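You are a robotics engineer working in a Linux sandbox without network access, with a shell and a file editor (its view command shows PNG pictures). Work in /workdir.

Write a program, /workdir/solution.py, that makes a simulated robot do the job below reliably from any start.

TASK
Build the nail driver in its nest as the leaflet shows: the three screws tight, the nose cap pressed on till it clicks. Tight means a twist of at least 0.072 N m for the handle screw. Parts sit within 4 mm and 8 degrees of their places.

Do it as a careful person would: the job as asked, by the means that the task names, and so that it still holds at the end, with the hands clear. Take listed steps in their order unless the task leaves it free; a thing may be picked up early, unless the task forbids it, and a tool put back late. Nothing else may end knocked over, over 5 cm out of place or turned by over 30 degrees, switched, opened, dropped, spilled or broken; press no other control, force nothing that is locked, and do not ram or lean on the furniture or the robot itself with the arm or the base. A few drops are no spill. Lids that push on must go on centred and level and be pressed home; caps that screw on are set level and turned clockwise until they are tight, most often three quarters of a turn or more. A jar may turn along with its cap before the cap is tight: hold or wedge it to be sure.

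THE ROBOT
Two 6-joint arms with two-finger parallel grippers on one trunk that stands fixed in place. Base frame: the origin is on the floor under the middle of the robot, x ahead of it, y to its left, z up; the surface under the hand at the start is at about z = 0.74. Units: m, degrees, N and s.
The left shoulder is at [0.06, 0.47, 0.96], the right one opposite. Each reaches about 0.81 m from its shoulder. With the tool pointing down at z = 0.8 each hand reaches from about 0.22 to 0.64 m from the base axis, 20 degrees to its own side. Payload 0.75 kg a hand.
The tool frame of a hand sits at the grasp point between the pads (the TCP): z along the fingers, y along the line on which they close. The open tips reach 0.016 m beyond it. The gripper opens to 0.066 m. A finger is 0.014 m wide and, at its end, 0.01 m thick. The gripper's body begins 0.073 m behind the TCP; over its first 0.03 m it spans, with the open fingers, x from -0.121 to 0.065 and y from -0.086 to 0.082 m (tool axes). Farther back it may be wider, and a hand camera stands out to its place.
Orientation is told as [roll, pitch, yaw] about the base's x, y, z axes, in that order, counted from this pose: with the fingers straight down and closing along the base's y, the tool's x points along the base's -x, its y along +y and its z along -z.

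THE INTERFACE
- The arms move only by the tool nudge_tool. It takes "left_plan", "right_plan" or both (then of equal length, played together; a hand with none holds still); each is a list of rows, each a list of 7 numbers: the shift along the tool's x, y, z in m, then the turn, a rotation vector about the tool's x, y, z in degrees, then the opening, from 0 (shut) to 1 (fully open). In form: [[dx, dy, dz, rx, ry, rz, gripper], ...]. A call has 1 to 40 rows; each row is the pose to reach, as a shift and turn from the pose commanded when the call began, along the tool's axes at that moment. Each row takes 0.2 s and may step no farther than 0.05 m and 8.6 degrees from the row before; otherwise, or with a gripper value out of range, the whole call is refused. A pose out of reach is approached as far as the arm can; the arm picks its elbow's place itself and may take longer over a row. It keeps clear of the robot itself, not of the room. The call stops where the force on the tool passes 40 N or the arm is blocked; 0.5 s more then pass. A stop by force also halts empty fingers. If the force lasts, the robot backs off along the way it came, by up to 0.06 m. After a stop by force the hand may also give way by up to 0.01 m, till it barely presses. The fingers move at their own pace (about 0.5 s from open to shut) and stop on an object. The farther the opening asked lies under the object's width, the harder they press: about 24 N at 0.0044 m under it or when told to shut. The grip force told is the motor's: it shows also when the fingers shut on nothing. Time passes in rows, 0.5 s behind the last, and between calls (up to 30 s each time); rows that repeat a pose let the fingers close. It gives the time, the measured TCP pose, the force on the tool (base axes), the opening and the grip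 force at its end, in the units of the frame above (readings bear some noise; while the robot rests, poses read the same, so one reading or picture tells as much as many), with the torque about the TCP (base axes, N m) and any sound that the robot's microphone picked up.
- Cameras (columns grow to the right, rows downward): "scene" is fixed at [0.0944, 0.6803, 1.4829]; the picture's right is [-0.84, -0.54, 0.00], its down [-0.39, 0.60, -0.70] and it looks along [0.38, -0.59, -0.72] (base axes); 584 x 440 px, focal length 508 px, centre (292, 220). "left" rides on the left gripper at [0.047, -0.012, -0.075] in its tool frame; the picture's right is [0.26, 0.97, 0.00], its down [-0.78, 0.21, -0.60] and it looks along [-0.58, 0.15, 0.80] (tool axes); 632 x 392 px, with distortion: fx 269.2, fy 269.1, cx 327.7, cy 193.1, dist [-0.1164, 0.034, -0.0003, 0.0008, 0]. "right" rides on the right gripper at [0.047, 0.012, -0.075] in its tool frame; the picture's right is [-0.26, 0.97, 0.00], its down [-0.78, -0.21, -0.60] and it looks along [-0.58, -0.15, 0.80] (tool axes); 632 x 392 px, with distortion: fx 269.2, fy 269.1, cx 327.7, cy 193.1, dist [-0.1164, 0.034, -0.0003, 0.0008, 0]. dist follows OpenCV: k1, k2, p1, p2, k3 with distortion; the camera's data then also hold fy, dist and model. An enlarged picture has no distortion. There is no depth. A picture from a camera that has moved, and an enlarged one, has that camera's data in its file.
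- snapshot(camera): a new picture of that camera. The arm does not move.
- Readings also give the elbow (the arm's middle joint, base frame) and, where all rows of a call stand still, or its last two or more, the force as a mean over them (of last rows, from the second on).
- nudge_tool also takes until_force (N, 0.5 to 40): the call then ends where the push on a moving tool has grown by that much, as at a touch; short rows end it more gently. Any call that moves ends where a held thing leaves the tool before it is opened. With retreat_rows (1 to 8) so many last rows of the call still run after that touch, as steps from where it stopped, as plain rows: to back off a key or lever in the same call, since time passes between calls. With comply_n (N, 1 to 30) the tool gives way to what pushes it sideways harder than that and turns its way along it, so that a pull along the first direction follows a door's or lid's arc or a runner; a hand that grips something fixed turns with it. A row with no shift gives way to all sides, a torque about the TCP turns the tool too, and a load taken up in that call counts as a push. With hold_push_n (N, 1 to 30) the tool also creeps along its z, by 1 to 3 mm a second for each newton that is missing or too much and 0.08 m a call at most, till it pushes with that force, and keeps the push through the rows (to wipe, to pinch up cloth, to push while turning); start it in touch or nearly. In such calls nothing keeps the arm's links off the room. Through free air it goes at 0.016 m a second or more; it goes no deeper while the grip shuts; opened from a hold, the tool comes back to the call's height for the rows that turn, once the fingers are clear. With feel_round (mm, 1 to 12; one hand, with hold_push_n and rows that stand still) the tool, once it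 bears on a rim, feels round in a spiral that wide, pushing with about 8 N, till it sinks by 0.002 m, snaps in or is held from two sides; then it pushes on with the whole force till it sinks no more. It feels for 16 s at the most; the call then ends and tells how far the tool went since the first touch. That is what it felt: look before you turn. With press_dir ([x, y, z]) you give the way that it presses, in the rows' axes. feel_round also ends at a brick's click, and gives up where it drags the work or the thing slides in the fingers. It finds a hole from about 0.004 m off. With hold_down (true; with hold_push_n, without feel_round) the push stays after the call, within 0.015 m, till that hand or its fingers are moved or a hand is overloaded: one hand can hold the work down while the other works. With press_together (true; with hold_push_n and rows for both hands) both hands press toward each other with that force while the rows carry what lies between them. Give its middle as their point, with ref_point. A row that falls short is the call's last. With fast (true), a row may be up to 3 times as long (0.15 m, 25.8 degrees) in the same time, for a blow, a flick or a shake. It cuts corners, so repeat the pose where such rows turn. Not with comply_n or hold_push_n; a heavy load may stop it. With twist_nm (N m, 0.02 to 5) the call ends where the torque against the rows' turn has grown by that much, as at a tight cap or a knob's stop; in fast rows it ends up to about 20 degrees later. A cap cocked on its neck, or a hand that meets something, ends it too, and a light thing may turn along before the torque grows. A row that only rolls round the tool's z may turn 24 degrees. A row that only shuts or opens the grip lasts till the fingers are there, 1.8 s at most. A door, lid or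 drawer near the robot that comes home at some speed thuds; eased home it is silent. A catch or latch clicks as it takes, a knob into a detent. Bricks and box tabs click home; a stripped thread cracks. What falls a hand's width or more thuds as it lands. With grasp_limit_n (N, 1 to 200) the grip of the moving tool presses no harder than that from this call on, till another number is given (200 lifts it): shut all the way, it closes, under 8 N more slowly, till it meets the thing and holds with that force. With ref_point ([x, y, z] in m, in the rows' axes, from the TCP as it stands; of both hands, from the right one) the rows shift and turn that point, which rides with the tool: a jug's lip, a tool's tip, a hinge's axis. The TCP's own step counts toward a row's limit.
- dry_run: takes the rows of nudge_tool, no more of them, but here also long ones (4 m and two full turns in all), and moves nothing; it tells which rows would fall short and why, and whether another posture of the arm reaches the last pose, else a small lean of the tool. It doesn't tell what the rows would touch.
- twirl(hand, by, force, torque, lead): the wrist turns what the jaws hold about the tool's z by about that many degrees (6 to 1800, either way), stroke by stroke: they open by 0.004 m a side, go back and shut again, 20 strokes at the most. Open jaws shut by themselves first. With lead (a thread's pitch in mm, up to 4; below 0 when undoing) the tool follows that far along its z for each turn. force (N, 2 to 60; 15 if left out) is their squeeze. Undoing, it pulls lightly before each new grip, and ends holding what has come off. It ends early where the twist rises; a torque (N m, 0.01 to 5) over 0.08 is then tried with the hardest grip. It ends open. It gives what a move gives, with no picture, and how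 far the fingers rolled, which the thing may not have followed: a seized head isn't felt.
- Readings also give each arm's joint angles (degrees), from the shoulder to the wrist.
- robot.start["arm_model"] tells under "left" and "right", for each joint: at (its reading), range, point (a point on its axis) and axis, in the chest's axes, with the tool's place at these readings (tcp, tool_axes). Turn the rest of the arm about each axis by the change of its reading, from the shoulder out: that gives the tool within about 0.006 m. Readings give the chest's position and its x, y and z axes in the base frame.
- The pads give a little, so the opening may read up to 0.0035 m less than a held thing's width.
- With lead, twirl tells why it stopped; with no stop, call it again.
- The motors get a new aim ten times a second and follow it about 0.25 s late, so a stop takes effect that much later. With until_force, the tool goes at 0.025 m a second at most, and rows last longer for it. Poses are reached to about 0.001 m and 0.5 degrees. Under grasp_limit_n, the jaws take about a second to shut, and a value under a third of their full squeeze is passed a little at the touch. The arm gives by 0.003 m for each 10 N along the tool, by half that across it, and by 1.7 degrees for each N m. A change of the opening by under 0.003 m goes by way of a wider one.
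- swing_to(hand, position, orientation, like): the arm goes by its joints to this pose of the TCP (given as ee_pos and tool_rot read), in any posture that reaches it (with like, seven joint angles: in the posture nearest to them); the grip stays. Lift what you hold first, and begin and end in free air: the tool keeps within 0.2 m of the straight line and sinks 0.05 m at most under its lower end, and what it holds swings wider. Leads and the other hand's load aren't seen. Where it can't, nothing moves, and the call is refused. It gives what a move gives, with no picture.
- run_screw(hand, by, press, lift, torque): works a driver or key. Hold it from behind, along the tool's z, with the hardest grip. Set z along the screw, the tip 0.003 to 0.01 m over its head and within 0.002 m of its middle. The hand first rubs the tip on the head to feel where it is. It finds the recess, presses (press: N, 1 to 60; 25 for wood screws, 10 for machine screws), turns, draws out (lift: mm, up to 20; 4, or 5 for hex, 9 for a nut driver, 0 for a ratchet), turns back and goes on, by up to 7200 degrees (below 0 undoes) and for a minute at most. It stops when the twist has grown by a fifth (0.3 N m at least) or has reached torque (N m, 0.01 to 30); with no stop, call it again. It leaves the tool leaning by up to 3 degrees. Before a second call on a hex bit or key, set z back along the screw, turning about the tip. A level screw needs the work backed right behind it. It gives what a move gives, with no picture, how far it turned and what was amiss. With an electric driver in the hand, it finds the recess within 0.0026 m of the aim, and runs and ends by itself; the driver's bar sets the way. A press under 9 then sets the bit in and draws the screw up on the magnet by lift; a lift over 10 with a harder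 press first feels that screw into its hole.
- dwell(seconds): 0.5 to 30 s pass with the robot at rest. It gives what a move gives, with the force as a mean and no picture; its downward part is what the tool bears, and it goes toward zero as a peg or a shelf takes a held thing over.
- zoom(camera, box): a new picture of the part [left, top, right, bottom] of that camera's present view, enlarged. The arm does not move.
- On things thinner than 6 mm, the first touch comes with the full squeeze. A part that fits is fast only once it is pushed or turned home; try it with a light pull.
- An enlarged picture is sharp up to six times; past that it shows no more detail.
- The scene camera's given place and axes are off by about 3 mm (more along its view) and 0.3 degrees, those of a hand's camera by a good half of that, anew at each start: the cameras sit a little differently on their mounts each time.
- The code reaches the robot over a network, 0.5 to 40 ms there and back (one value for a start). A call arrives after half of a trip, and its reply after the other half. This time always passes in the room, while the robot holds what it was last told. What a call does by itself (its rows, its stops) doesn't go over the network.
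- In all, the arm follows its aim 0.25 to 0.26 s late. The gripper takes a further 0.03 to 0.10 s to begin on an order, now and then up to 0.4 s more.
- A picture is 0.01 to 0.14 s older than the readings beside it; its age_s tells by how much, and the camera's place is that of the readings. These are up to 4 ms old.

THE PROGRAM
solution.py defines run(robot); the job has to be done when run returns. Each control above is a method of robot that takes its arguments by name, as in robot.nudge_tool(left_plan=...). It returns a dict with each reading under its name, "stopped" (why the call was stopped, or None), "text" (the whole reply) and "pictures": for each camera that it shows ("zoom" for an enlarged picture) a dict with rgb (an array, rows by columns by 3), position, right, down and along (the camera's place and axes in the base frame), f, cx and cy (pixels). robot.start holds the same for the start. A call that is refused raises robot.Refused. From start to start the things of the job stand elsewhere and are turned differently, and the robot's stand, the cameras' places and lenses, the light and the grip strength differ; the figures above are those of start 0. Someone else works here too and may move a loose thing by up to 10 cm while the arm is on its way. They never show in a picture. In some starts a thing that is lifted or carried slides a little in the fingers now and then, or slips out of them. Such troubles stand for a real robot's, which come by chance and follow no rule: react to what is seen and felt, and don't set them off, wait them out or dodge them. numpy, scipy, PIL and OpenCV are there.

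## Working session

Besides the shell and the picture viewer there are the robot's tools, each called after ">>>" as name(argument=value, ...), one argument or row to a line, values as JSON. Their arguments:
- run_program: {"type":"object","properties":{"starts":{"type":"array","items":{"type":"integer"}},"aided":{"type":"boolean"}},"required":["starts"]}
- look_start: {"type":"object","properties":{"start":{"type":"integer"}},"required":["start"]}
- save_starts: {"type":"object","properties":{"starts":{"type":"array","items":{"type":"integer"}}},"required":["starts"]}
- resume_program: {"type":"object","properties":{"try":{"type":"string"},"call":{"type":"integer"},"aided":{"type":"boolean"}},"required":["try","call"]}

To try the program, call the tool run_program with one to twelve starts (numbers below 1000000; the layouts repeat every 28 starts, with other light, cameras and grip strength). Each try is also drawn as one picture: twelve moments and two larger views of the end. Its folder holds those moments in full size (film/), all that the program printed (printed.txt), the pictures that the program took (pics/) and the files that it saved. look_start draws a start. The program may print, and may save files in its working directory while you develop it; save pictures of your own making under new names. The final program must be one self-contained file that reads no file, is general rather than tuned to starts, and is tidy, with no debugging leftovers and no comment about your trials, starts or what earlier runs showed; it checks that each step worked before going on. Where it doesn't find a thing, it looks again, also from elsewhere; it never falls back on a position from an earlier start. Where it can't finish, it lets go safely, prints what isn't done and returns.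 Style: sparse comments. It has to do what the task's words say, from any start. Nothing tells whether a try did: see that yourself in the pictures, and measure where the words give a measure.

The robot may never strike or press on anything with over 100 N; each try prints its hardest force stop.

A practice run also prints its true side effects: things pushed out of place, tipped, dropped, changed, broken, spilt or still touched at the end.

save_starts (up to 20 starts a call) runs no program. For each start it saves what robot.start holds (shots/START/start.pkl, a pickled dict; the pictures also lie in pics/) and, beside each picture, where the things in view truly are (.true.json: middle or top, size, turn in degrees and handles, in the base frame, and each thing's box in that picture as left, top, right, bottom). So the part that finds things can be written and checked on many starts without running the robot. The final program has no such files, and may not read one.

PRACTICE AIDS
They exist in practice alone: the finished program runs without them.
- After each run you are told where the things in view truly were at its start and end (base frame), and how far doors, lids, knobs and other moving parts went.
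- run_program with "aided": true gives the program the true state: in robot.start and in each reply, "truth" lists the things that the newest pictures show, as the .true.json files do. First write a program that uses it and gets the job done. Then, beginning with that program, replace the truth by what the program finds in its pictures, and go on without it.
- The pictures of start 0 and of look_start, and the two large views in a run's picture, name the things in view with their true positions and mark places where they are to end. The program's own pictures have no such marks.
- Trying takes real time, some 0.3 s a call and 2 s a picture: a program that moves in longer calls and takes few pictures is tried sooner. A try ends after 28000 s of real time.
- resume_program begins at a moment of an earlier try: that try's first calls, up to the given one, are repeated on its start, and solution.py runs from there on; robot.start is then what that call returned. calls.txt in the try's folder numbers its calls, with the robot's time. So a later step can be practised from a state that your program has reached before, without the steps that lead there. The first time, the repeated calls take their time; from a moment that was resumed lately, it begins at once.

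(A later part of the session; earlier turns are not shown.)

```bash
cd /workdir; ls src tools runs | head -80; wc -l src/*
```

```text
runs:
003_start1
004_start0
005_start15
005_start20
005_start5
006_start0
007_start0
008_start0
008_start6
009_start0
010_start0
011_start0
012_start0

src:
a_geom.py
b_shape.py
c_view.py
d_arm.py
e_parts.py
f_bench.py
kin0.py

tools:
build.sh
dev.py
kin.py
mont.py
viz.py
   88 src/a_geom.py
  143 src/b_shape.py
  119 src/c_view.py
  194 src/d_arm.py
  116 src/e_parts.py
  160 src/f_bench.py
   25 src/kin0.py
  845 total
```

```bash
cd /workdir; cat src/a_geom.py src/b_shape.py src/c_view.py
```

```text
"""Builds the nail driver in its nest, guided by the hand cameras."""
import itertools
from collections import namedtuple

import cv2
import numpy as np
from scipy.optimize import least_squares
from scipy.spatial import ConvexHull
from scipy.spatial.transform import Rotation

MM = 0.001
DEG = np.pi / 180
TABLE = 0.74
PLATE = 0.006
X, Y, Z = np.eye(3)
inv = np.linalg.inv
norm = np.linalg.norm


class Failed(Exception):
    """A step did not work."""


# ---------------------------------------------------------------- geometry

def rot(v):
    return cv2.Rodrigues(np.asarray(v, float))[0]


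def rotvec(R):
    return Rotation.from_matrix(R).as_rotvec()


def frame(R=np.eye(3), p=(0, 0, 0)):
    T = np.eye(4)
    T[:3, :3], T[:3, 3] = R, p
    return T


def shift(x=0.0, y=0.0, z=0.0):
    """A shift given in mm."""
    return frame(p=np.array([x, y, z]) * MM)


def turn(axis, degrees):
    return frame(rot(np.asarray(axis) * degrees * DEG))


def flat(x, y, z, yaw):
    return frame(rot(Z * yaw), (x, y, z))


def twist(d):
    return frame(rot(d[3:]), d[:3])


def untwist(T):
    return np.r_[T[:3, 3], rotvec(T[:3, :3])]


def apply(T, P):
    return np.asarray(P) @ T[:3, :3].T + T[:3, 3]


def unit(v):
    return v / (norm(v, axis=-1, keepdims=True) + 1e-12)


def heading(T):
    return np.arctan2(T[1, 0], T[0, 0])


def angle(a, b):
    return np.arccos(np.clip(unit(a) @ unit(b), -1, 1)) / DEG


def spread(move, tilt):
    """Covariance of a pose from its deviations in mm and degrees."""
    return np.diag(np.r_[np.ones(3) * move * MM, np.ones(3) * tilt * DEG] ** 2 + 1e-14)


def carried(T, cov):
    """The covariance of a pose's error, as felt in a frame T that rides with it."""
    R, A = T[:3, :3].T, np.zeros((6, 6))
    A[:3, :3] = A[3:, 3:] = R
    A[:3, 3:] = R @ np.cross(np.eye(3), T[:3, 3]).T
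    return A @ cov @ A.T


# ---------------------------------------------------------------- shapes (in mm)

# How a thing's edge shows: weights on log RGB that fall on going outward. ANY: any contrast.
ANY, LIGHT, DARK = (0, 0, 0), (.3, .5, .2), (-.3, -.5, -.2)
BLACK, STEEL = (-1.7, -.25, 1.45), (-1.2, .2, 1.4)
GREY, GOLD, RED, GREEN = (-1.5, 0, 1.5), (.6, .4, -1), (1, -.7, -.3), (-1, 1, 0)


class Solid:
    """A convex body."""

    def __init__(self, corners, look=None):
        self.corners = np.asarray(corners, float) * MM
        self.planes = np.unique(ConvexHull(self.corners).equations.round(7), axis=0)
        self.look = look

    def hides(self, eye, P, margin):
        normals, offsets = self.planes[:, :3], self.planes[:, 3] - margin
        start, slope = normals @ eye + offsets, (P - eye) @ normals.T
        t = -start / np.where(abs(slope) < 1e-12, 1e-12, slope)
        enter = np.where(slope < 0, t, 0).max(axis=1)
        return enter < np.minimum(np.where(slope >= 0, t, 1).min(axis=1), 1)

    def cloud(self, step):
        points = [self.corners]
        for a, b, c in self.corners[ConvexHull(self.corners).simplices]:
            n = int(max(norm(b - a), norm(c - a), norm(c - b)) / step) + 1
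            u, v = np.array(np.triu_indices(n + 1))[..., None] / n
            points.append(a + u * (b - a) + (1 - v) * (c - a))
        points = np.vstack(points)
        return points[np.unique(np.round(points / (0.7 * step)), axis=0, return_index=True)[1]]

    def top(self, T, xy):
        """The height of the body at T over these places; 0 beside it."""
        normals = self.planes[:, :3] @ T[:3, :3].T
        rise = np.where(abs(normals[:, 2]) < 1e-6, 1e-6, normals[:, 2])
        z = (normals @ T[:3, 3] - self.planes[:, 3] - xy @ normals[:, :2].T) / rise
        upper = z[..., rise > 0].min(axis=-1)
        return upper * (upper >= z[..., rise < 0].max(axis=-1))


class Rim:
    """An edge line; it runs anticlockwise round its face, seen from outside."""

    def __init__(self, points, facing=Z, look=ANY, closed=True):
        points = np.asarray(points, float) * MM
        self.points = np.vstack([points, points[:1]]) if closed else points
        self.facing, self.look = np.asarray(facing, float), look


class Shape:
    def __init__(self, solids, rims=(), hollows=()):
        self.solids, self.rims, self.hollows = list(solids), list(rims), list(hollows)
        self.corners = np.vstack([s.corners for s in self.solids])
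        self.middle = (self.corners.min(axis=0) + self.corners.max(axis=0)) / 2

    def hides(self, eye, P, margin):
        return np.any([s.hides(eye, P, margin) for s in self.solids], axis=0)

    def cloud(self, step):
        """Points on the solids' surfaces, about `step` mm apart."""
        return np.vstack([s.cloud(step * MM) for s in self.solids])

    def edges(self, T, step):
        """Visible edge points, their directions and looks, with the shape at T before a camera."""
        eye = inv(T)[:3, 3]
        rows = [np.zeros((0, 9))]
        rows += [dotted(r.points, r.look, step) for r in self.rims if (eye - r.points[0]) @ r.facing > 0]
        for s in self.solids:
            seen = apply(T, s.corners)
            if s.look and seen[:, 2].min() > 0.01:
                ring = cv2.convexHull(np.float32(seen[:, :2] / seen[:, 2:]), clockwise=True, returnPoints=False)[:, 0]
                line = dotted(s.corners[np.r_[ring, ring[0]]], s.look, step)
                for other in self.solids:
                    if other is not s and other.look == s.look:
                        line = line[~other.hides(eye, 2 * line[:, :3] - eye, -0.2 * MM)]
                rows.append(line)
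        rows = np.vstack(rows)
        return rows[~self.hides(eye, rows[:, :3], -0.2 * MM)]


class Spring(Shape):
    """A wire wound round the x axis; the shining outer face of its coils is looked for."""

    def __init__(self, length, radius, face, turns):
        super().__init__([lathe([(-length / 2 - face, radius), (length / 2 + face, radius)])])
        t = np.linspace(-0.5, 0.5, int(turns * 24))
        a = 2 * np.pi * turns * (t + 0.5)
        helix = np.c_[length * t, radius * np.sin(a), -radius * np.cos(a)]
        self.borders = (helix - face * X) * MM, (helix + face * X)[::-1] * MM

    def edges(self, T, step):
        rows = np.vstack([dotted(line, STEEL, step) for line in self.borders])
        outward, sight = rows[:, 1:3], inv(T)[1:3, 3] - rows[:, 1:3]
        return rows[np.sum(unit(outward) * unit(sight), axis=1) > 0.45]


def dotted(line, look, step):
    parts = np.diff(line, axis=0)
    ends = np.cumsum(norm(parts, axis=1))
    at = np.arange(step / 2, ends[-1], step)
    k = np.searchsorted(ends, at)
    along = unit(parts[k])
    return np.c_[line[k + 1] - along * (ends[k] - at)[:, None], along, np.tile(look, (len(k), 1))]


def circle(centre, radius, axis=Z, n=24):
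    a = np.arange(n)[:, None] * 2 * np.pi / n
    u = unit(np.cross(axis, (0.6, 0.8, 0.01)))
    return np.asarray(centre) + radius * (np.cos(a) * u + np.sin(a) * np.cross(axis, u))


def lathe(profile, look=None, axis=X, at=(0, 0, 0)):
    return Solid(np.vstack([circle(at + s * axis, r, axis) for s, r in profile]), look)


def block(xs, ys, zs, look=None):
    return Solid(list(itertools.product(xs, ys, zs)), look)


def slab(xs, ys, zs, radii, bevels, look):
    """A block with rounded upright edges and bevels below and above."""
    def ring(inset, z):
        (x0, x1), (y0, y1) = np.array([xs, ys]) + (inset, -inset)
        return level(rounded(np.c_[(x0, x1, x1, x0), (y0, y0, y1, y1), radii]), z)
    return Solid(np.vstack([ring(bevels[0], zs[0]), ring(0, zs[0] + bevels[0]),
                            ring(0, zs[1] - bevels[1]), ring(bevels[1], zs[1])]), look)


def level(points, z):
    return np.c_[points, np.full(len(points), z)]


def rounded(corners):
    """An outline from (x, y, corner radius) rows."""
    corners, out = np.array(corners, float), []
    for before, (*at, r), after in zip(np.roll(corners, 1, 0), corners, np.roll(corners, -1, 0)):
        u, v = unit(before[:2] - at), unit(after[:2] - at)
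        for a in np.linspace(0, np.pi / 2, 6 if r else 1):
            out.append(at + r * (u * (1 - np.sin(a)) + v * (1 - np.cos(a))))
    return np.array(out)


# ---------------------------------------------------------------- pictures

class View:
    """An undistorted picture, the camera's believed pose and what is known to block its sight."""

    def __init__(self, picture, pose, blockers=()):
        self.rgb = np.ascontiguousarray(picture['rgb'])
        self.soft = cv2.GaussianBlur(self.rgb.astype(np.float32), (0, 0), 0.7) + 10
        self.f, self.centre = picture['f'], np.array([picture['cx'], picture['cy']]) - 0.5
        self.size = np.array(self.rgb.shape[1::-1])
        self.pose = pose
        self.blockers = []
        for shape, T in blockers:
            uv = self.project(apply(T, shape.corners))
            self.blockers.append((shape, inv(T) @ pose, uv.min(axis=0) - 5, uv.max(axis=0) + 5))

    def pixels(self, P):
        """Pixels of points given in the camera's frame."""
        return self.centre + self.f * P[..., :2] / np.maximum(P[..., 2:], 1e-3)

    def project(self, P):
        return self.pixels(apply(inv(self.pose), P))

    def on_level(self, pixel, z):
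        ray = np.r_[(pixel - self.centre) / self.f, 1] @ self.pose[:3, :3].T
        return self.pose[:3, 3] + ray * (z - self.pose[2, 3]) / ray[2]

    def sample(self, pixels):
        pixels = np.float32(pixels)
        return cv2.remap(self.soft, pixels[..., 0], pixels[..., 1], cv2.INTER_LINEAR, borderMode=cv2.BORDER_REPLICATE)

    def free(self, P, subject=None):
        """Which points of the camera's frame are in the picture and not hidden by anything but the subject."""
        uv = self.pixels(P)
        ok = (P[:, 2] > 0.02) & (uv > 2).all(axis=1) & (uv < self.size - 3).all(axis=1)
        for shape, back, low, high in self.blockers:
            behind = ok & (uv > low).all(axis=1) & (uv < high).all(axis=1)
            if shape is not subject and behind.any():
                nearer = P[behind] - 5 * MM * unit(P[behind])
                ok[behind] = ~shape.hides(back[:3, 3], apply(back, nearer), 0.7 * MM)
        return ok

    def edges(self, shape, T, gap=5):
        """Edge points of the shape at T (camera's frame), their pixels, outward normals and looks."""
        depth = np.clip(apply(T, shape.corners)[:, 2].mean(), 0.07, 3)
        rows = shape.edges(T, gap * depth / self.f)
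        rows = rows[self.free(apply(T, rows[:, :3]), shape)]
        uv = self.pixels(apply(T, rows[:, :3]))
        along = unit(self.pixels(apply(T, rows[:, :3] + 1e-4 * rows[:, 3:6])) - uv)
        return rows[:, :3], uv, np.c_[-along[:, 1], along[:, 0]], rows[:, 6:]

    def strength(self, uv, normals, looks, offsets):
        """How well an edge shows at each offset along each normal."""
        at = uv[:, None] + offsets[..., None] * normals[:, None]
        inner, outer = self.sample(at - normals[:, None]), self.sample(at + normals[:, None])
        fall, light = np.log(inner / outer), (inner + outer).sum(axis=2)
        shown = np.where(looks.any(axis=1)[:, None], np.einsum('nkc,nc->nk', fall, looks), 0.5 * norm(fall, axis=2))
        return shown * light / light.mean(axis=1, keepdims=True)

    def fit(self, shape, pose, cov, reach=8, start=None):
        """Fits the shape's edges, with `pose` and `cov` as the prior.

        Gives the pose, its covariance and the share of the edges that were found.
        """
        prior, weight = inv(self.pose) @ pose, inv(cov)
        T = prior if start is None else inv(self.pose) @ start
        for wide in np.geomspace(reach, 2.5, 6):
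            P, uv, normals, looks = self.edges(shape, T)
            if len(P) < 8:
                return pose, cov, 0.0
            offsets = np.arange(-np.ceil(wide) - 1, np.ceil(wide) + 1.1, 0.5)
            s = self.strength(uv, normals, looks, offsets)
            before, peak, after = s[:, :-2], s[:, 1:-1], s[:, 2:]
            merit = np.sqrt(np.maximum(peak, 0)) * (peak >= before) * (peak > after)
            pick = np.arange(len(P)), np.argmax(merit * np.exp(-(offsets[1:-1] / wide) ** 2), axis=1)
            bend = np.maximum(2 * peak[pick] - before[pick] - after[pick], 1e-6)
            found = offsets[1:-1][pick[1]] + np.clip(0.25 * (after[pick] - before[pick]) / bend, -.5, .5)
            trust = np.clip((merit[pick] ** 2 - 0.02) / 0.08, 0, 1)
            goal = uv + found[:, None] * normals
            for _ in range(4):
                seen = apply(T, P)
                miss = np.sum((goal - self.pixels(seen)) * normals, axis=1)
                slope = np.c_[normals, -np.sum(normals * seen[:, :2], axis=1) / seen[:, 2]] * self.f / seen[:, 2:]
                slope = slope @ T[:3, :3]
                J = np.c_[slope, np.cross(P, slope)]
                w = trust / (1 + (miss / (0.3 * wide)) ** 2) ** 2 / max(2.0, len(P) / 60)
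                info = weight + J.T @ (w[:, None] * J)
                T = T @ twist(np.linalg.solve(info, J.T @ (w * miss) - weight @ untwist(inv(prior) @ T)))
        return self.pose @ T, inv(info), float(np.mean(trust * (abs(miss) < 1.3)))

    def search(self, shape, poses, reach):
        """Slides each pose across the picture by up to `reach` pixels: (score, pose), best first."""
        blur = max(1.0, reach / 25)
        small = np.log(cv2.resize(self.soft, None, fx=1 / blur, fy=1 / blur, interpolation=cv2.INTER_AREA))
        n = int(reach / blur)
        pad = ((n + 1, n + 1), (n + 1, n + 1), (0, 0))
        slopes = np.stack([np.pad(g, pad) for g in np.gradient(cv2.GaussianBlur(small, (0, 0), 0.8))[1::-1]], 2)
        results = []
        for pose in poses:
            T = inv(self.pose) @ pose
            _, uv, normals, looks = self.edges(shape, T, 3 * blur)
            score = np.zeros((2 * n + 1, 2 * n + 1))
            for (u, v), normal, look in zip(np.int32((uv + 0.5) / blur) + 1, normals, looks):
                fall = -np.float32(normal) @ slopes[v:v + 2 * n + 1, u:u + 2 * n + 1]
                score += np.arcsinh((fall @ np.float32(look) if look.any() else 0.5 * norm(fall, axis=2)) / 0.04)
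            v, u = np.unravel_index(np.argmax(score), score.shape)
            middle = apply(T, shape.corners).mean(axis=0)
            T[:2, 3] += np.array([u - n, v - n]) * blur * middle[2] / self.f
            results.append((score.max() / (len(uv) + 10), self.pose @ T))
        return sorted(results, key=lambda r: -r[0])


    def track(self, shape, pose, cov, reach, turns=(0,)):
        """Finds the shape within `reach` mm of a pose, turned about the upright by one of `turns`."""
        middle = apply(pose, shape.middle)
        pixels = reach * MM * self.f / max(apply(inv(self.pose), middle)[2], 0.05)
        poses = [frame(p=middle) @ turn(Z, a) @ frame(p=-middle) @ pose for a in turns]
        return self.fit(shape, pose, cov, max(6, pixels / 8), self.search(shape, poses, pixels)[0][1])
```

```bash
cd /workdir; cat src/d_arm.py src/e_parts.py
```

```text
# ---------------------------------------------------------------- arms

UPPER, FORE, HAND, SPAN = np.array([0.06, 0, 0.3]), 0.3, 0.2, 66.0
STRETCH = 0.598
LOWEST = np.array([-170, -100, 5, -170, 12, -170]) * DEG
HIGHEST = np.array([170, 66, 172, 170, 122, 170]) * DEG
GIVE = np.array([0.2, 0.4, 0.22, 1.4, 0.6, 3.3])
NOTICED = np.array([0.05, 0.06, 0.1, 0.15, 0.12, 0.25]) * DEG
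DOWN = np.diag([-1.0, 1, -1])


TIP = np.array([2.9, 0, 17.15])


def fingers(width):
    solids = []
    for s in (-1, 1):
        def cut(z, xs, ys):
            return [(x, s * (width / 2 + y), z) for x in xs for y in ys]
        solids += [Solid(cut(TIP[2], (-2.06, 7.93), (0.1, 1.94)) + cut(-20, (-15, 15.5), (3.6, 17.9)), DARK),
                   Solid(cut(-19, (-15, 15.5), (3, 17.9)) + cut(-38, (-22, 22), (4, 24))
                         + cut(-47, (-26, 29), (5, 24)) + cut(-73, (-26, 29), (5, 24)))]
    return Shape(solids)


PALM = Shape([block((-22, 22), (-86, 86), (-103, -72)), block((20, 66), (-24, 24), (-94, -69)),
              Solid([(x, y, z) for x, z in ((-106, -94), (-121, -118), (-80, -142), (-30, -135), (-30, -85))
                     for y in (-26, 26)]),
              block((-34, 34), (-34, 34), (-235, -100))])
FINGER_POINTS = np.vstack([s.cloud(step * MM) for s, step in zip(fingers(0).solids, (2, 6, 2, 6))])
PALM_POINTS = PALM.cloud(12)
FOREARM_POINTS = Shape([block((-30, 30), (-30, 30), (-200, 30))]).cloud(15)


class Slipped(Failed):
    """The held thing left the fingers."""


class Arm:
    """One arm. Its joints sag and stick, so each command leads the wanted angles by a learned amount."""

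    def __init__(self, robot, name):
        self.robot, self.name = robot, name
        self.side = s = 1 if name == 'right' else -1
        self.shoulder = np.array([0.06, -s * 0.47, 0.96])
        axes = np.array([[-s * .2562, .9666, 0], [-.7756, -s * .2058, -.5966], [-.5767, -s * .1527, .8025]])
        self.mount = frame(rot(rotvec(axes.T)), (0.0471, s * 0.0126, -0.075))
        self.offsets = np.zeros(6)
        self.learned = np.zeros((3, 6))
        self.opening, self.load = SPAN, 0.0
        self.held = self.hold = None
        self.aim = None
        self.read(robot.start)

    def read(self, reply):
        self.angles = np.delete(reply[self.name + '_joint angles'], 2) * DEG
        self.width = reply[self.name + '_grip_width'] / MM
        return reply

    @property
    def joints(self):
        return self.angles + self.offsets

    @property
    def pose(self):
        return self.forward(self.joints)

    def links(self, q):
        waist = rot(Z * self.side * q[0])
        fore = waist @ rot(Y * (q[1] + q[2]))
        return waist @ rot(Y * q[1]), fore, fore @ rot(Z * self.side * q[3]) @ rot(Y * q[4]) @ rot(Z * self.side * q[5])

    def forward(self, q):
        upper, fore, tool = self.links(q)
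        return frame(tool, self.shoulder + upper @ UPPER + FORE * fore[:, 2] + HAND * tool[:, 2])

    def stretch(self, T):
        return norm(T[..., :3, 3] - HAND * T[..., :3, 2] - self.shoulder, axis=-1)

    def inverse(self, T):
        """The joint angles for a pose, or for the nearest one within reach."""
        wrist = T[:3, 3] - HAND * T[:3, 2] - self.shoulder
        upper, bend = norm(UPPER), np.arctan2(UPPER[0], UPPER[2])
        elbow = np.arccos((min(norm(wrist), STRETCH + 0.003) ** 2 - upper ** 2 - FORE ** 2) / (2 * upper * FORE))
        lift = np.arccos(unit(wrist)[2]) - np.arctan2(FORE * np.sin(elbow), upper + FORE * np.cos(elbow)) - bend
        waist = np.arctan2(wrist[1], wrist[0])
        M = (rot(Z * waist) @ rot(Y * (lift + elbow + bend))).T @ T[:3, :3]
        return np.array([self.side * waist, lift, elbow + bend, self.side * np.arctan2(M[1, 2], M[0, 2]),
                         np.arccos(np.clip(M[2, 2], -1, 1)), self.side * np.arctan2(M[2, 1], -M[2, 0])])

    def reaches(self, T):
        if not 0.16 < self.stretch(T) < STRETCH:
            return False
        q = self.inverse(T) - self.offsets
        return bool((q > LOWEST).all() and (q < HIGHEST).all())

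    def lead(self, q, way, force=np.zeros(3)):
        """How far the command must lie beyond the joints to move them this way (0: to stay) against a force."""
        upper, fore, tool = self.links(q)
        axes = np.array([self.side * Z, upper[:, 1], upper[:, 1], self.side * fore[:, 2],
                         fore @ rot(Z * self.side * q[3]) @ Y, self.side * tool[:, 2]])
        levers = HAND * tool[:, 2] + np.outer([1, 1, 1, 0, 0, 0], FORE * fore[:, 2])
        levers[:2] += upper @ UPPER
        torque = np.sum(axes * np.cross(levers, force + self.load * Z), axis=1)
        out = np.sin(q[1] + 0.2) - 0.7
        sag = np.r_[0, -1.42 - 1.1 * out, -0.25, 0.5 * axes[3:] @ np.cross(tool[:, 2], Z)]
        friction = np.array([0.16, 1.2 + 0.6 * out, 0.5, 0.17, 0.3, 0.3])
        return (sag + way * friction + GIVE * torque) * DEG + self.learned[np.int32(way), np.arange(6)]

    def settle(self):
        """Makes the commanded pose known, without moving."""
        self.aim = self.angles + self.lead(self.joints, np.zeros(6))
        T = self.forward(self.aim)
        self.read(self.robot.swing_to(
            hand=self.name, position=T[:3, 3].tolist(),
            orientation=Rotation.from_matrix(T[:3, :3] @ DOWN).as_euler('xyz', degrees=True).tolist()))

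    def play(self, aims, **options):
        """Sends commanded joint angles, as rows short enough for the robot."""
        steps, last = [], self.aim
        for q in aims:
            d = untwist(inv(self.forward(last)) @ self.forward(q))
            n = int(max(norm(d[:3]) / 0.045, norm(d[3:]) / (7.8 * DEG))) + 1
            steps += [last + (q - last) * (k + 1) / n for k in range(n)]
            last = q
        for first in range(0, len(steps), 40):
            back = inv(self.forward(self.aim))
            rows = [untwist(back @ self.forward(q)) for q in steps[first:first + 40]]
            plan = [[*d[:3], *d[3:] / DEG, self.opening / SPAN] for d in rows]
            reply = self.read(self.robot.nudge_tool(**{self.name + '_plan': plan}, **options))
            self.aim = steps[first:first + 40][-1]
            if reply['stopped'] or 'out of reach' in reply['text'] or 'would meet' in reply['text']:
                print('STOP', reply['stopped'], reply['text'][-400:])
                self.settle()
                return reply
        return reply

    def follow(self, path, force=None, free=True):
        """Moves along a list of joint angles, ends with a push if asked, and rests with the joints unstrained."""
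        aims, way, anchor = [], np.zeros(6), self.joints
        for q in path:
            moved = abs(q - anchor) > NOTICED
            way = np.where(moved, np.sign(q - anchor), way)
            if not aims:
                aims.append(anchor + self.lead(anchor, way))
            anchor = np.where(moved, q, anchor)
            aims.append(q + self.lead(q, way))
        if force is not None:
            aims += [q + self.lead(q, way, force * t) for t in (0.5, 1)]
        aims += aims[-1:] * 2 + [q + self.lead(q, np.zeros(6))]
        reply = self.play(np.array(aims) - self.offsets)
        if free and not reply['stopped']:
            miss = np.clip(q - self.joints, -0.5 * DEG, 0.5 * DEG) * abs(way)
            self.learned[np.int32(way), np.arange(6)] += 0.25 * miss
            self.learned[0] = self.learned[1:].mean(axis=0)
        return reply

    def straight(self, goal, step=0.012, start=None):
        start = self.pose if start is None else start
        move, spin = goal[:3, 3] - start[:3, 3], rotvec(goal[:3, :3] @ start[:3, :3].T)
        n = int(max(norm(move) / step, norm(spin) / (5 * DEG))) + 1
        return [self.inverse(frame(rot(spin * t) @ start[:3, :3], start[:3, 3] + move * t))
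                for t in np.arange(1, n + 1) / n]

    def sweep(self, goal, start=None):
        """A path by the joints, with the hand's height changing evenly."""
        start = self.pose if start is None else start
        a, b = self.inverse(start), self.inverse(goal)
        n = int(max(norm(goal[:3, 3] - start[:3, 3]) / 0.03, abs(b - a).max() / (6 * DEG))) + 1
        path = []
        for t in np.arange(1, n + 1) / n:
            T = self.forward(a + (b - a) * t)
            T[2, 3] = max(T[2, 3], start[2, 3] + (goal[2, 3] - start[2, 3]) * t)
            path.append(self.inverse(T))
        return path

    def miss(self, goal):
        return (goal[:3, 3] - self.pose[:3, 3]) / MM

    def go(self, goal, within=None, step=0.012):
        """Goes straight to a pose; with `within` (mm), corrects until it is that near."""
        self.follow(self.straight(goal, step))
        for _ in range(4 if within else 0):
            if norm(self.miss(goal)) < within:
                break
            self.follow(self.straight(goal))

    def grip(self, opening, **options):
        self.opening = float(np.clip(opening, 0, SPAN))
        return self.play([self.aim] * 3, **options)

    def picture(self, box=(130, 40, 530, 290)):
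        return self.robot.zoom(camera=self.name, box=[int(v) for v in box])['pictures']['zoom']

# ---------------------------------------------------------------- the things
# The nest's frame: x from the handle's rear to its nose, z up from the plate, the grip toward -y.

HALF = 17
HOLES = [(9.3, -6), (132.1, -28), (25.3, -93.8)]
PEGS = [(9.3, 10), (117, -28)]
PINS = [(-5.4, 0), (30, 25.4), (120, 25.4), (155.4, 14.5), (155.4, -14.5), (85, -25.4), (3.6, -86), (46.4, -86)]
POCKETS = [(41.1, 61.8), (66, 74.7), (79, 105.7), (109.8, 132.1), (136.3, 143)]
NEST = Shape([block((-17, 202.7), (-121.9, 36.1), (-1.2, -0.9), GREY), block((186.5, 199), (-15.5, 15.5), (0, 13))]
             + [lathe([(0, 4.8), (7, 4.8), (11.3, 2.9)], DARK, Z, (x, y, 0)) for x, y in PINS])
BOARD = Shape([block((-120, 120), (-56, 56), (0, 8), GOLD)]
              + [block((x - 5, x + 5), (14, 41), (8, 18)) for x in (-100, -24)]
              + [block((x - a, x + a), (y - b, y + b), (8, 11)) for x, y, a, b in (
                  (-83, -32, 22, 10), (-4, -32, 18, 10), (51, -32, 7, 11), (96, -32, 8, 7), (87, 27.5, 17, 11))])


def shell(bevels):
    return [slab(xs, ys, (0, HALF), radii, bevels, RED) for xs, ys, radii in (
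        ((0, 149.7), (-19.9, 19.9), (5.5, 4.5, 4.5, 5.5)), ((9, 41), (-104.7, 0), (7.3, 7.3, 0, 0)),
        ((109.7, 140.7), (-36.8, 0), (6.2, 6.2, 0, 0)))]


def pegged_half():
    sides = [[(18.2, 0), (18.2, 11.2), (32.9, 11.2), (32.9, 9.2), (41.1, 9.2)]]
    sides += [[(a, 9.2), (a, 16.8), (b, 16.8), (b, 9.2)] for a, b in POCKETS]
    lines = [np.array(line)[::-s] * (1, s) for line in sides for s in (1, -1)]
    slot = np.array([(41, 10.4), (37.9, 10.4), (37.9, 16.8), (29.1, 16.8), (29.1, 4.8), (12, 4.8)])
    lines.append(np.vstack([slot, slot[::-1] * (1, -1)]) + (0, -39.9))
    lines.append([(12.2, -83.6), (37.9, -83.6), (37.9, -59.9), (12.2, -59.9), (12.2, -83.6)])
    rims = [Rim(level(line, HALF), look=DARK, closed=False) for line in lines]
    rims += [Rim(circle((*at, HALF), 2.7), look=DARK) for at in HOLES]
    pegs = [lathe([(HALF, 2.4), (HALF + 5, 2)], None, Z, (*at, 0)) for at in PEGS]
    return Shape(shell((3, 0)) + pegs, rims, [block(xs, (-16.8, 16.8), (0, 7)) for xs in POCKETS])


def rod(look, *steps):
    """A turned part from (start, end, radius) steps."""
    return Shape([lathe([(a, r - 0.7), (a + 0.7, r), (b - 0.7, r), (b, r - 0.7)], look) for a, b, r in steps])


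Grasp = namedtuple('Grasp', 'pose width cost')


def pinches(at, across, width, depth, cost=0.0, leans=range(-45, 46, 5)):
    """Grasps round a point, with the fingers' lowest corner `depth` mm below it."""
    grasps = []
    for y, lean in itertools.product((across, -across), leans):
        R = rot(y * lean * DEG) @ np.c_[np.cross(Z, y), y, -Z]
        slope = -R[2, 0]
        along = np.clip(7 * slope, -3.5, 3.5)
        p = at - R @ (TIP + along * X) - Z * (depth - slope * (5 * np.sign(slope) - along))
        grasps.append(Grasp(frame(R, p * MM), width, cost))
    return grasps


class Thing:
    """Something on the table; its pose is None while unknown."""

    def __init__(self, name, shape):
        self.name, self.shape, self.pose = name, shape, None
        self.relief = None, []

    @property
    def middle(self):
        return apply(self.pose, self.shape.middle)


class Part(Thing):
    """A loose part. It belongs at `home`, enters its seat `entry` mm above it and may fall the last `drop` mm.

    It looks alike when turned about `axis`, if it has one.
    """

    def __init__(self, name, shape, home, grasps, entry, drop=1.0, axis=None, weight=0.0, cradle=None):
        super().__init__(name, shape)
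        self.home, self.grasps, self.entry, self.drop = shift(*home), grasps, entry, drop
        self.axis, self.weight, self.cradle = axis, weight, cradle
        self.spins = np.array([np.eye(4)] if axis is None else [turn(axis, a) for a in range(0, 360, 5)])
        self.points = shape.cloud(6)
        self.fitted = False


def make_parts():
    def half(name, shape, z, entry):
        grasps = pinches((58, 0, HALF), Y, 40, 10) + pinches((70, 0, HALF), Y, 40, 10, 0.1)
        grasps += pinches((98, 0, HALF), Y, 40, 10, 0.8) + pinches((25, -66, HALF), X, 32, 10, 0.8)
        grasps += pinches((125, -8.5, HALF), Y, 57, 10, 3) + pinches((25, -98, HALF), X, 32, 10, 3)
        return Part(name, shape, (0, 0, z), grasps, entry, weight=0.7)

    def turned(name, shape, home, width, holds, entry, drop, cradle, weight=0.0):
        grasps = sum((pinches((x, 0, 0), Y, width, depth, cost) for x, depth, cost in holds), [])
        return Part(name, shape, (*home, HALF), grasps, entry, drop, X, weight, shift(*cradle))

    drilled = Shape(shell((0, 3)), [Rim(circle((*at, HALF), 3.1), look=DARK) for at in HOLES])
    buffer = Shape([lathe([(-7, 9.8), (-5.8, 11), (5.8, 11), (7, 9.8)], GREY)])
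    button = Shape([slab((-12, -5.5), (-15.7, 15.7), (-7, 7), [0.8] * 4, (0.5, 0.5), BLACK),
                    slab((-8, 11.3), (-9.8, 9.8), (-7, 7), [0.8] * 4, (0.5, 0.5), BLACK)])
    screw = Shape([lathe([(-25, 2), (-24.5, 2.5), (0, 2.5)], ANY, Z), lathe([(0, 4.5), (2, 4.5), (4, 3.6)], ANY, Z)],
                  [Rim(circle((0, 0, 4), 2.9))])
    return [
        half('pegged half', pegged_half(), 0, 9),
        turned('tube', rod(GREY, (-67.5, 24, 8.5), (-55.7, -50.1, 12.9), (0, 67.5, 6.8)), (192.5, 0), 17,
               [(-18, 5, 0), (-12, 5, 0.1), (0, 5, 0.5), (14, 5, 1)], 13, 2, (-37.5, 27.5, 22), 1.3),
        turned('buffer', buffer, (25.5, 0), 22, [(0, 2, 0)], 11, 6.5, (51, -32, 19)),
        turned('ram', rod(GOLD, (-26.5, 17.4, 8.75), (0, 26.5, 3.8)), (97, 0), 17.5,
               [(-4, 4.5, 0), (-4, 2.5, 0.3), (-9, 3, 0.6), (1, 3, 0.6)], 12, 6, (-78, -32, 17), 0.9),
        turned('ram spring', Spring(36.8, 8.8, 0.74, 7), (51.7, 0), 18,
               [(0, 4.5, 0), (0, 2.5, 0.3), (-4, 3, 0.5), (4, 3, 0.5)], 18, 6, (-4, -32, 17)),
        turned('button spring', Spring(16.3, 4.4, 0.5, 6), (21.3, -39.9), 9, [(0, 1, 0)], 4.5, 4, (96, -32, 12.5)),
        Part('button', button, (42.8, -39.9, HALF),
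             pinches((5, 0, 7), Y, 20, 6) + pinches((3, 0, 7), Y, 20, 5, 0.2) + pinches((-9, 0, 7), Y, 32, 5, 0.6), 7, 2),
        half('drilled half', drilled, HALF, 5),
        *[Part('screw', screw, (0, 0, 0), pinches((0, 0, 2), Y, 9, 8, leans=range(-55, 56, 5)), 17, 10, Z) for _ in HOLES],
        turned('cap', rod(GREY, (-17, 17, 11)), (258, 0), 22, [(4, 5, 0)], 0, 1, (87, 27.5, 19)),
    ]
```

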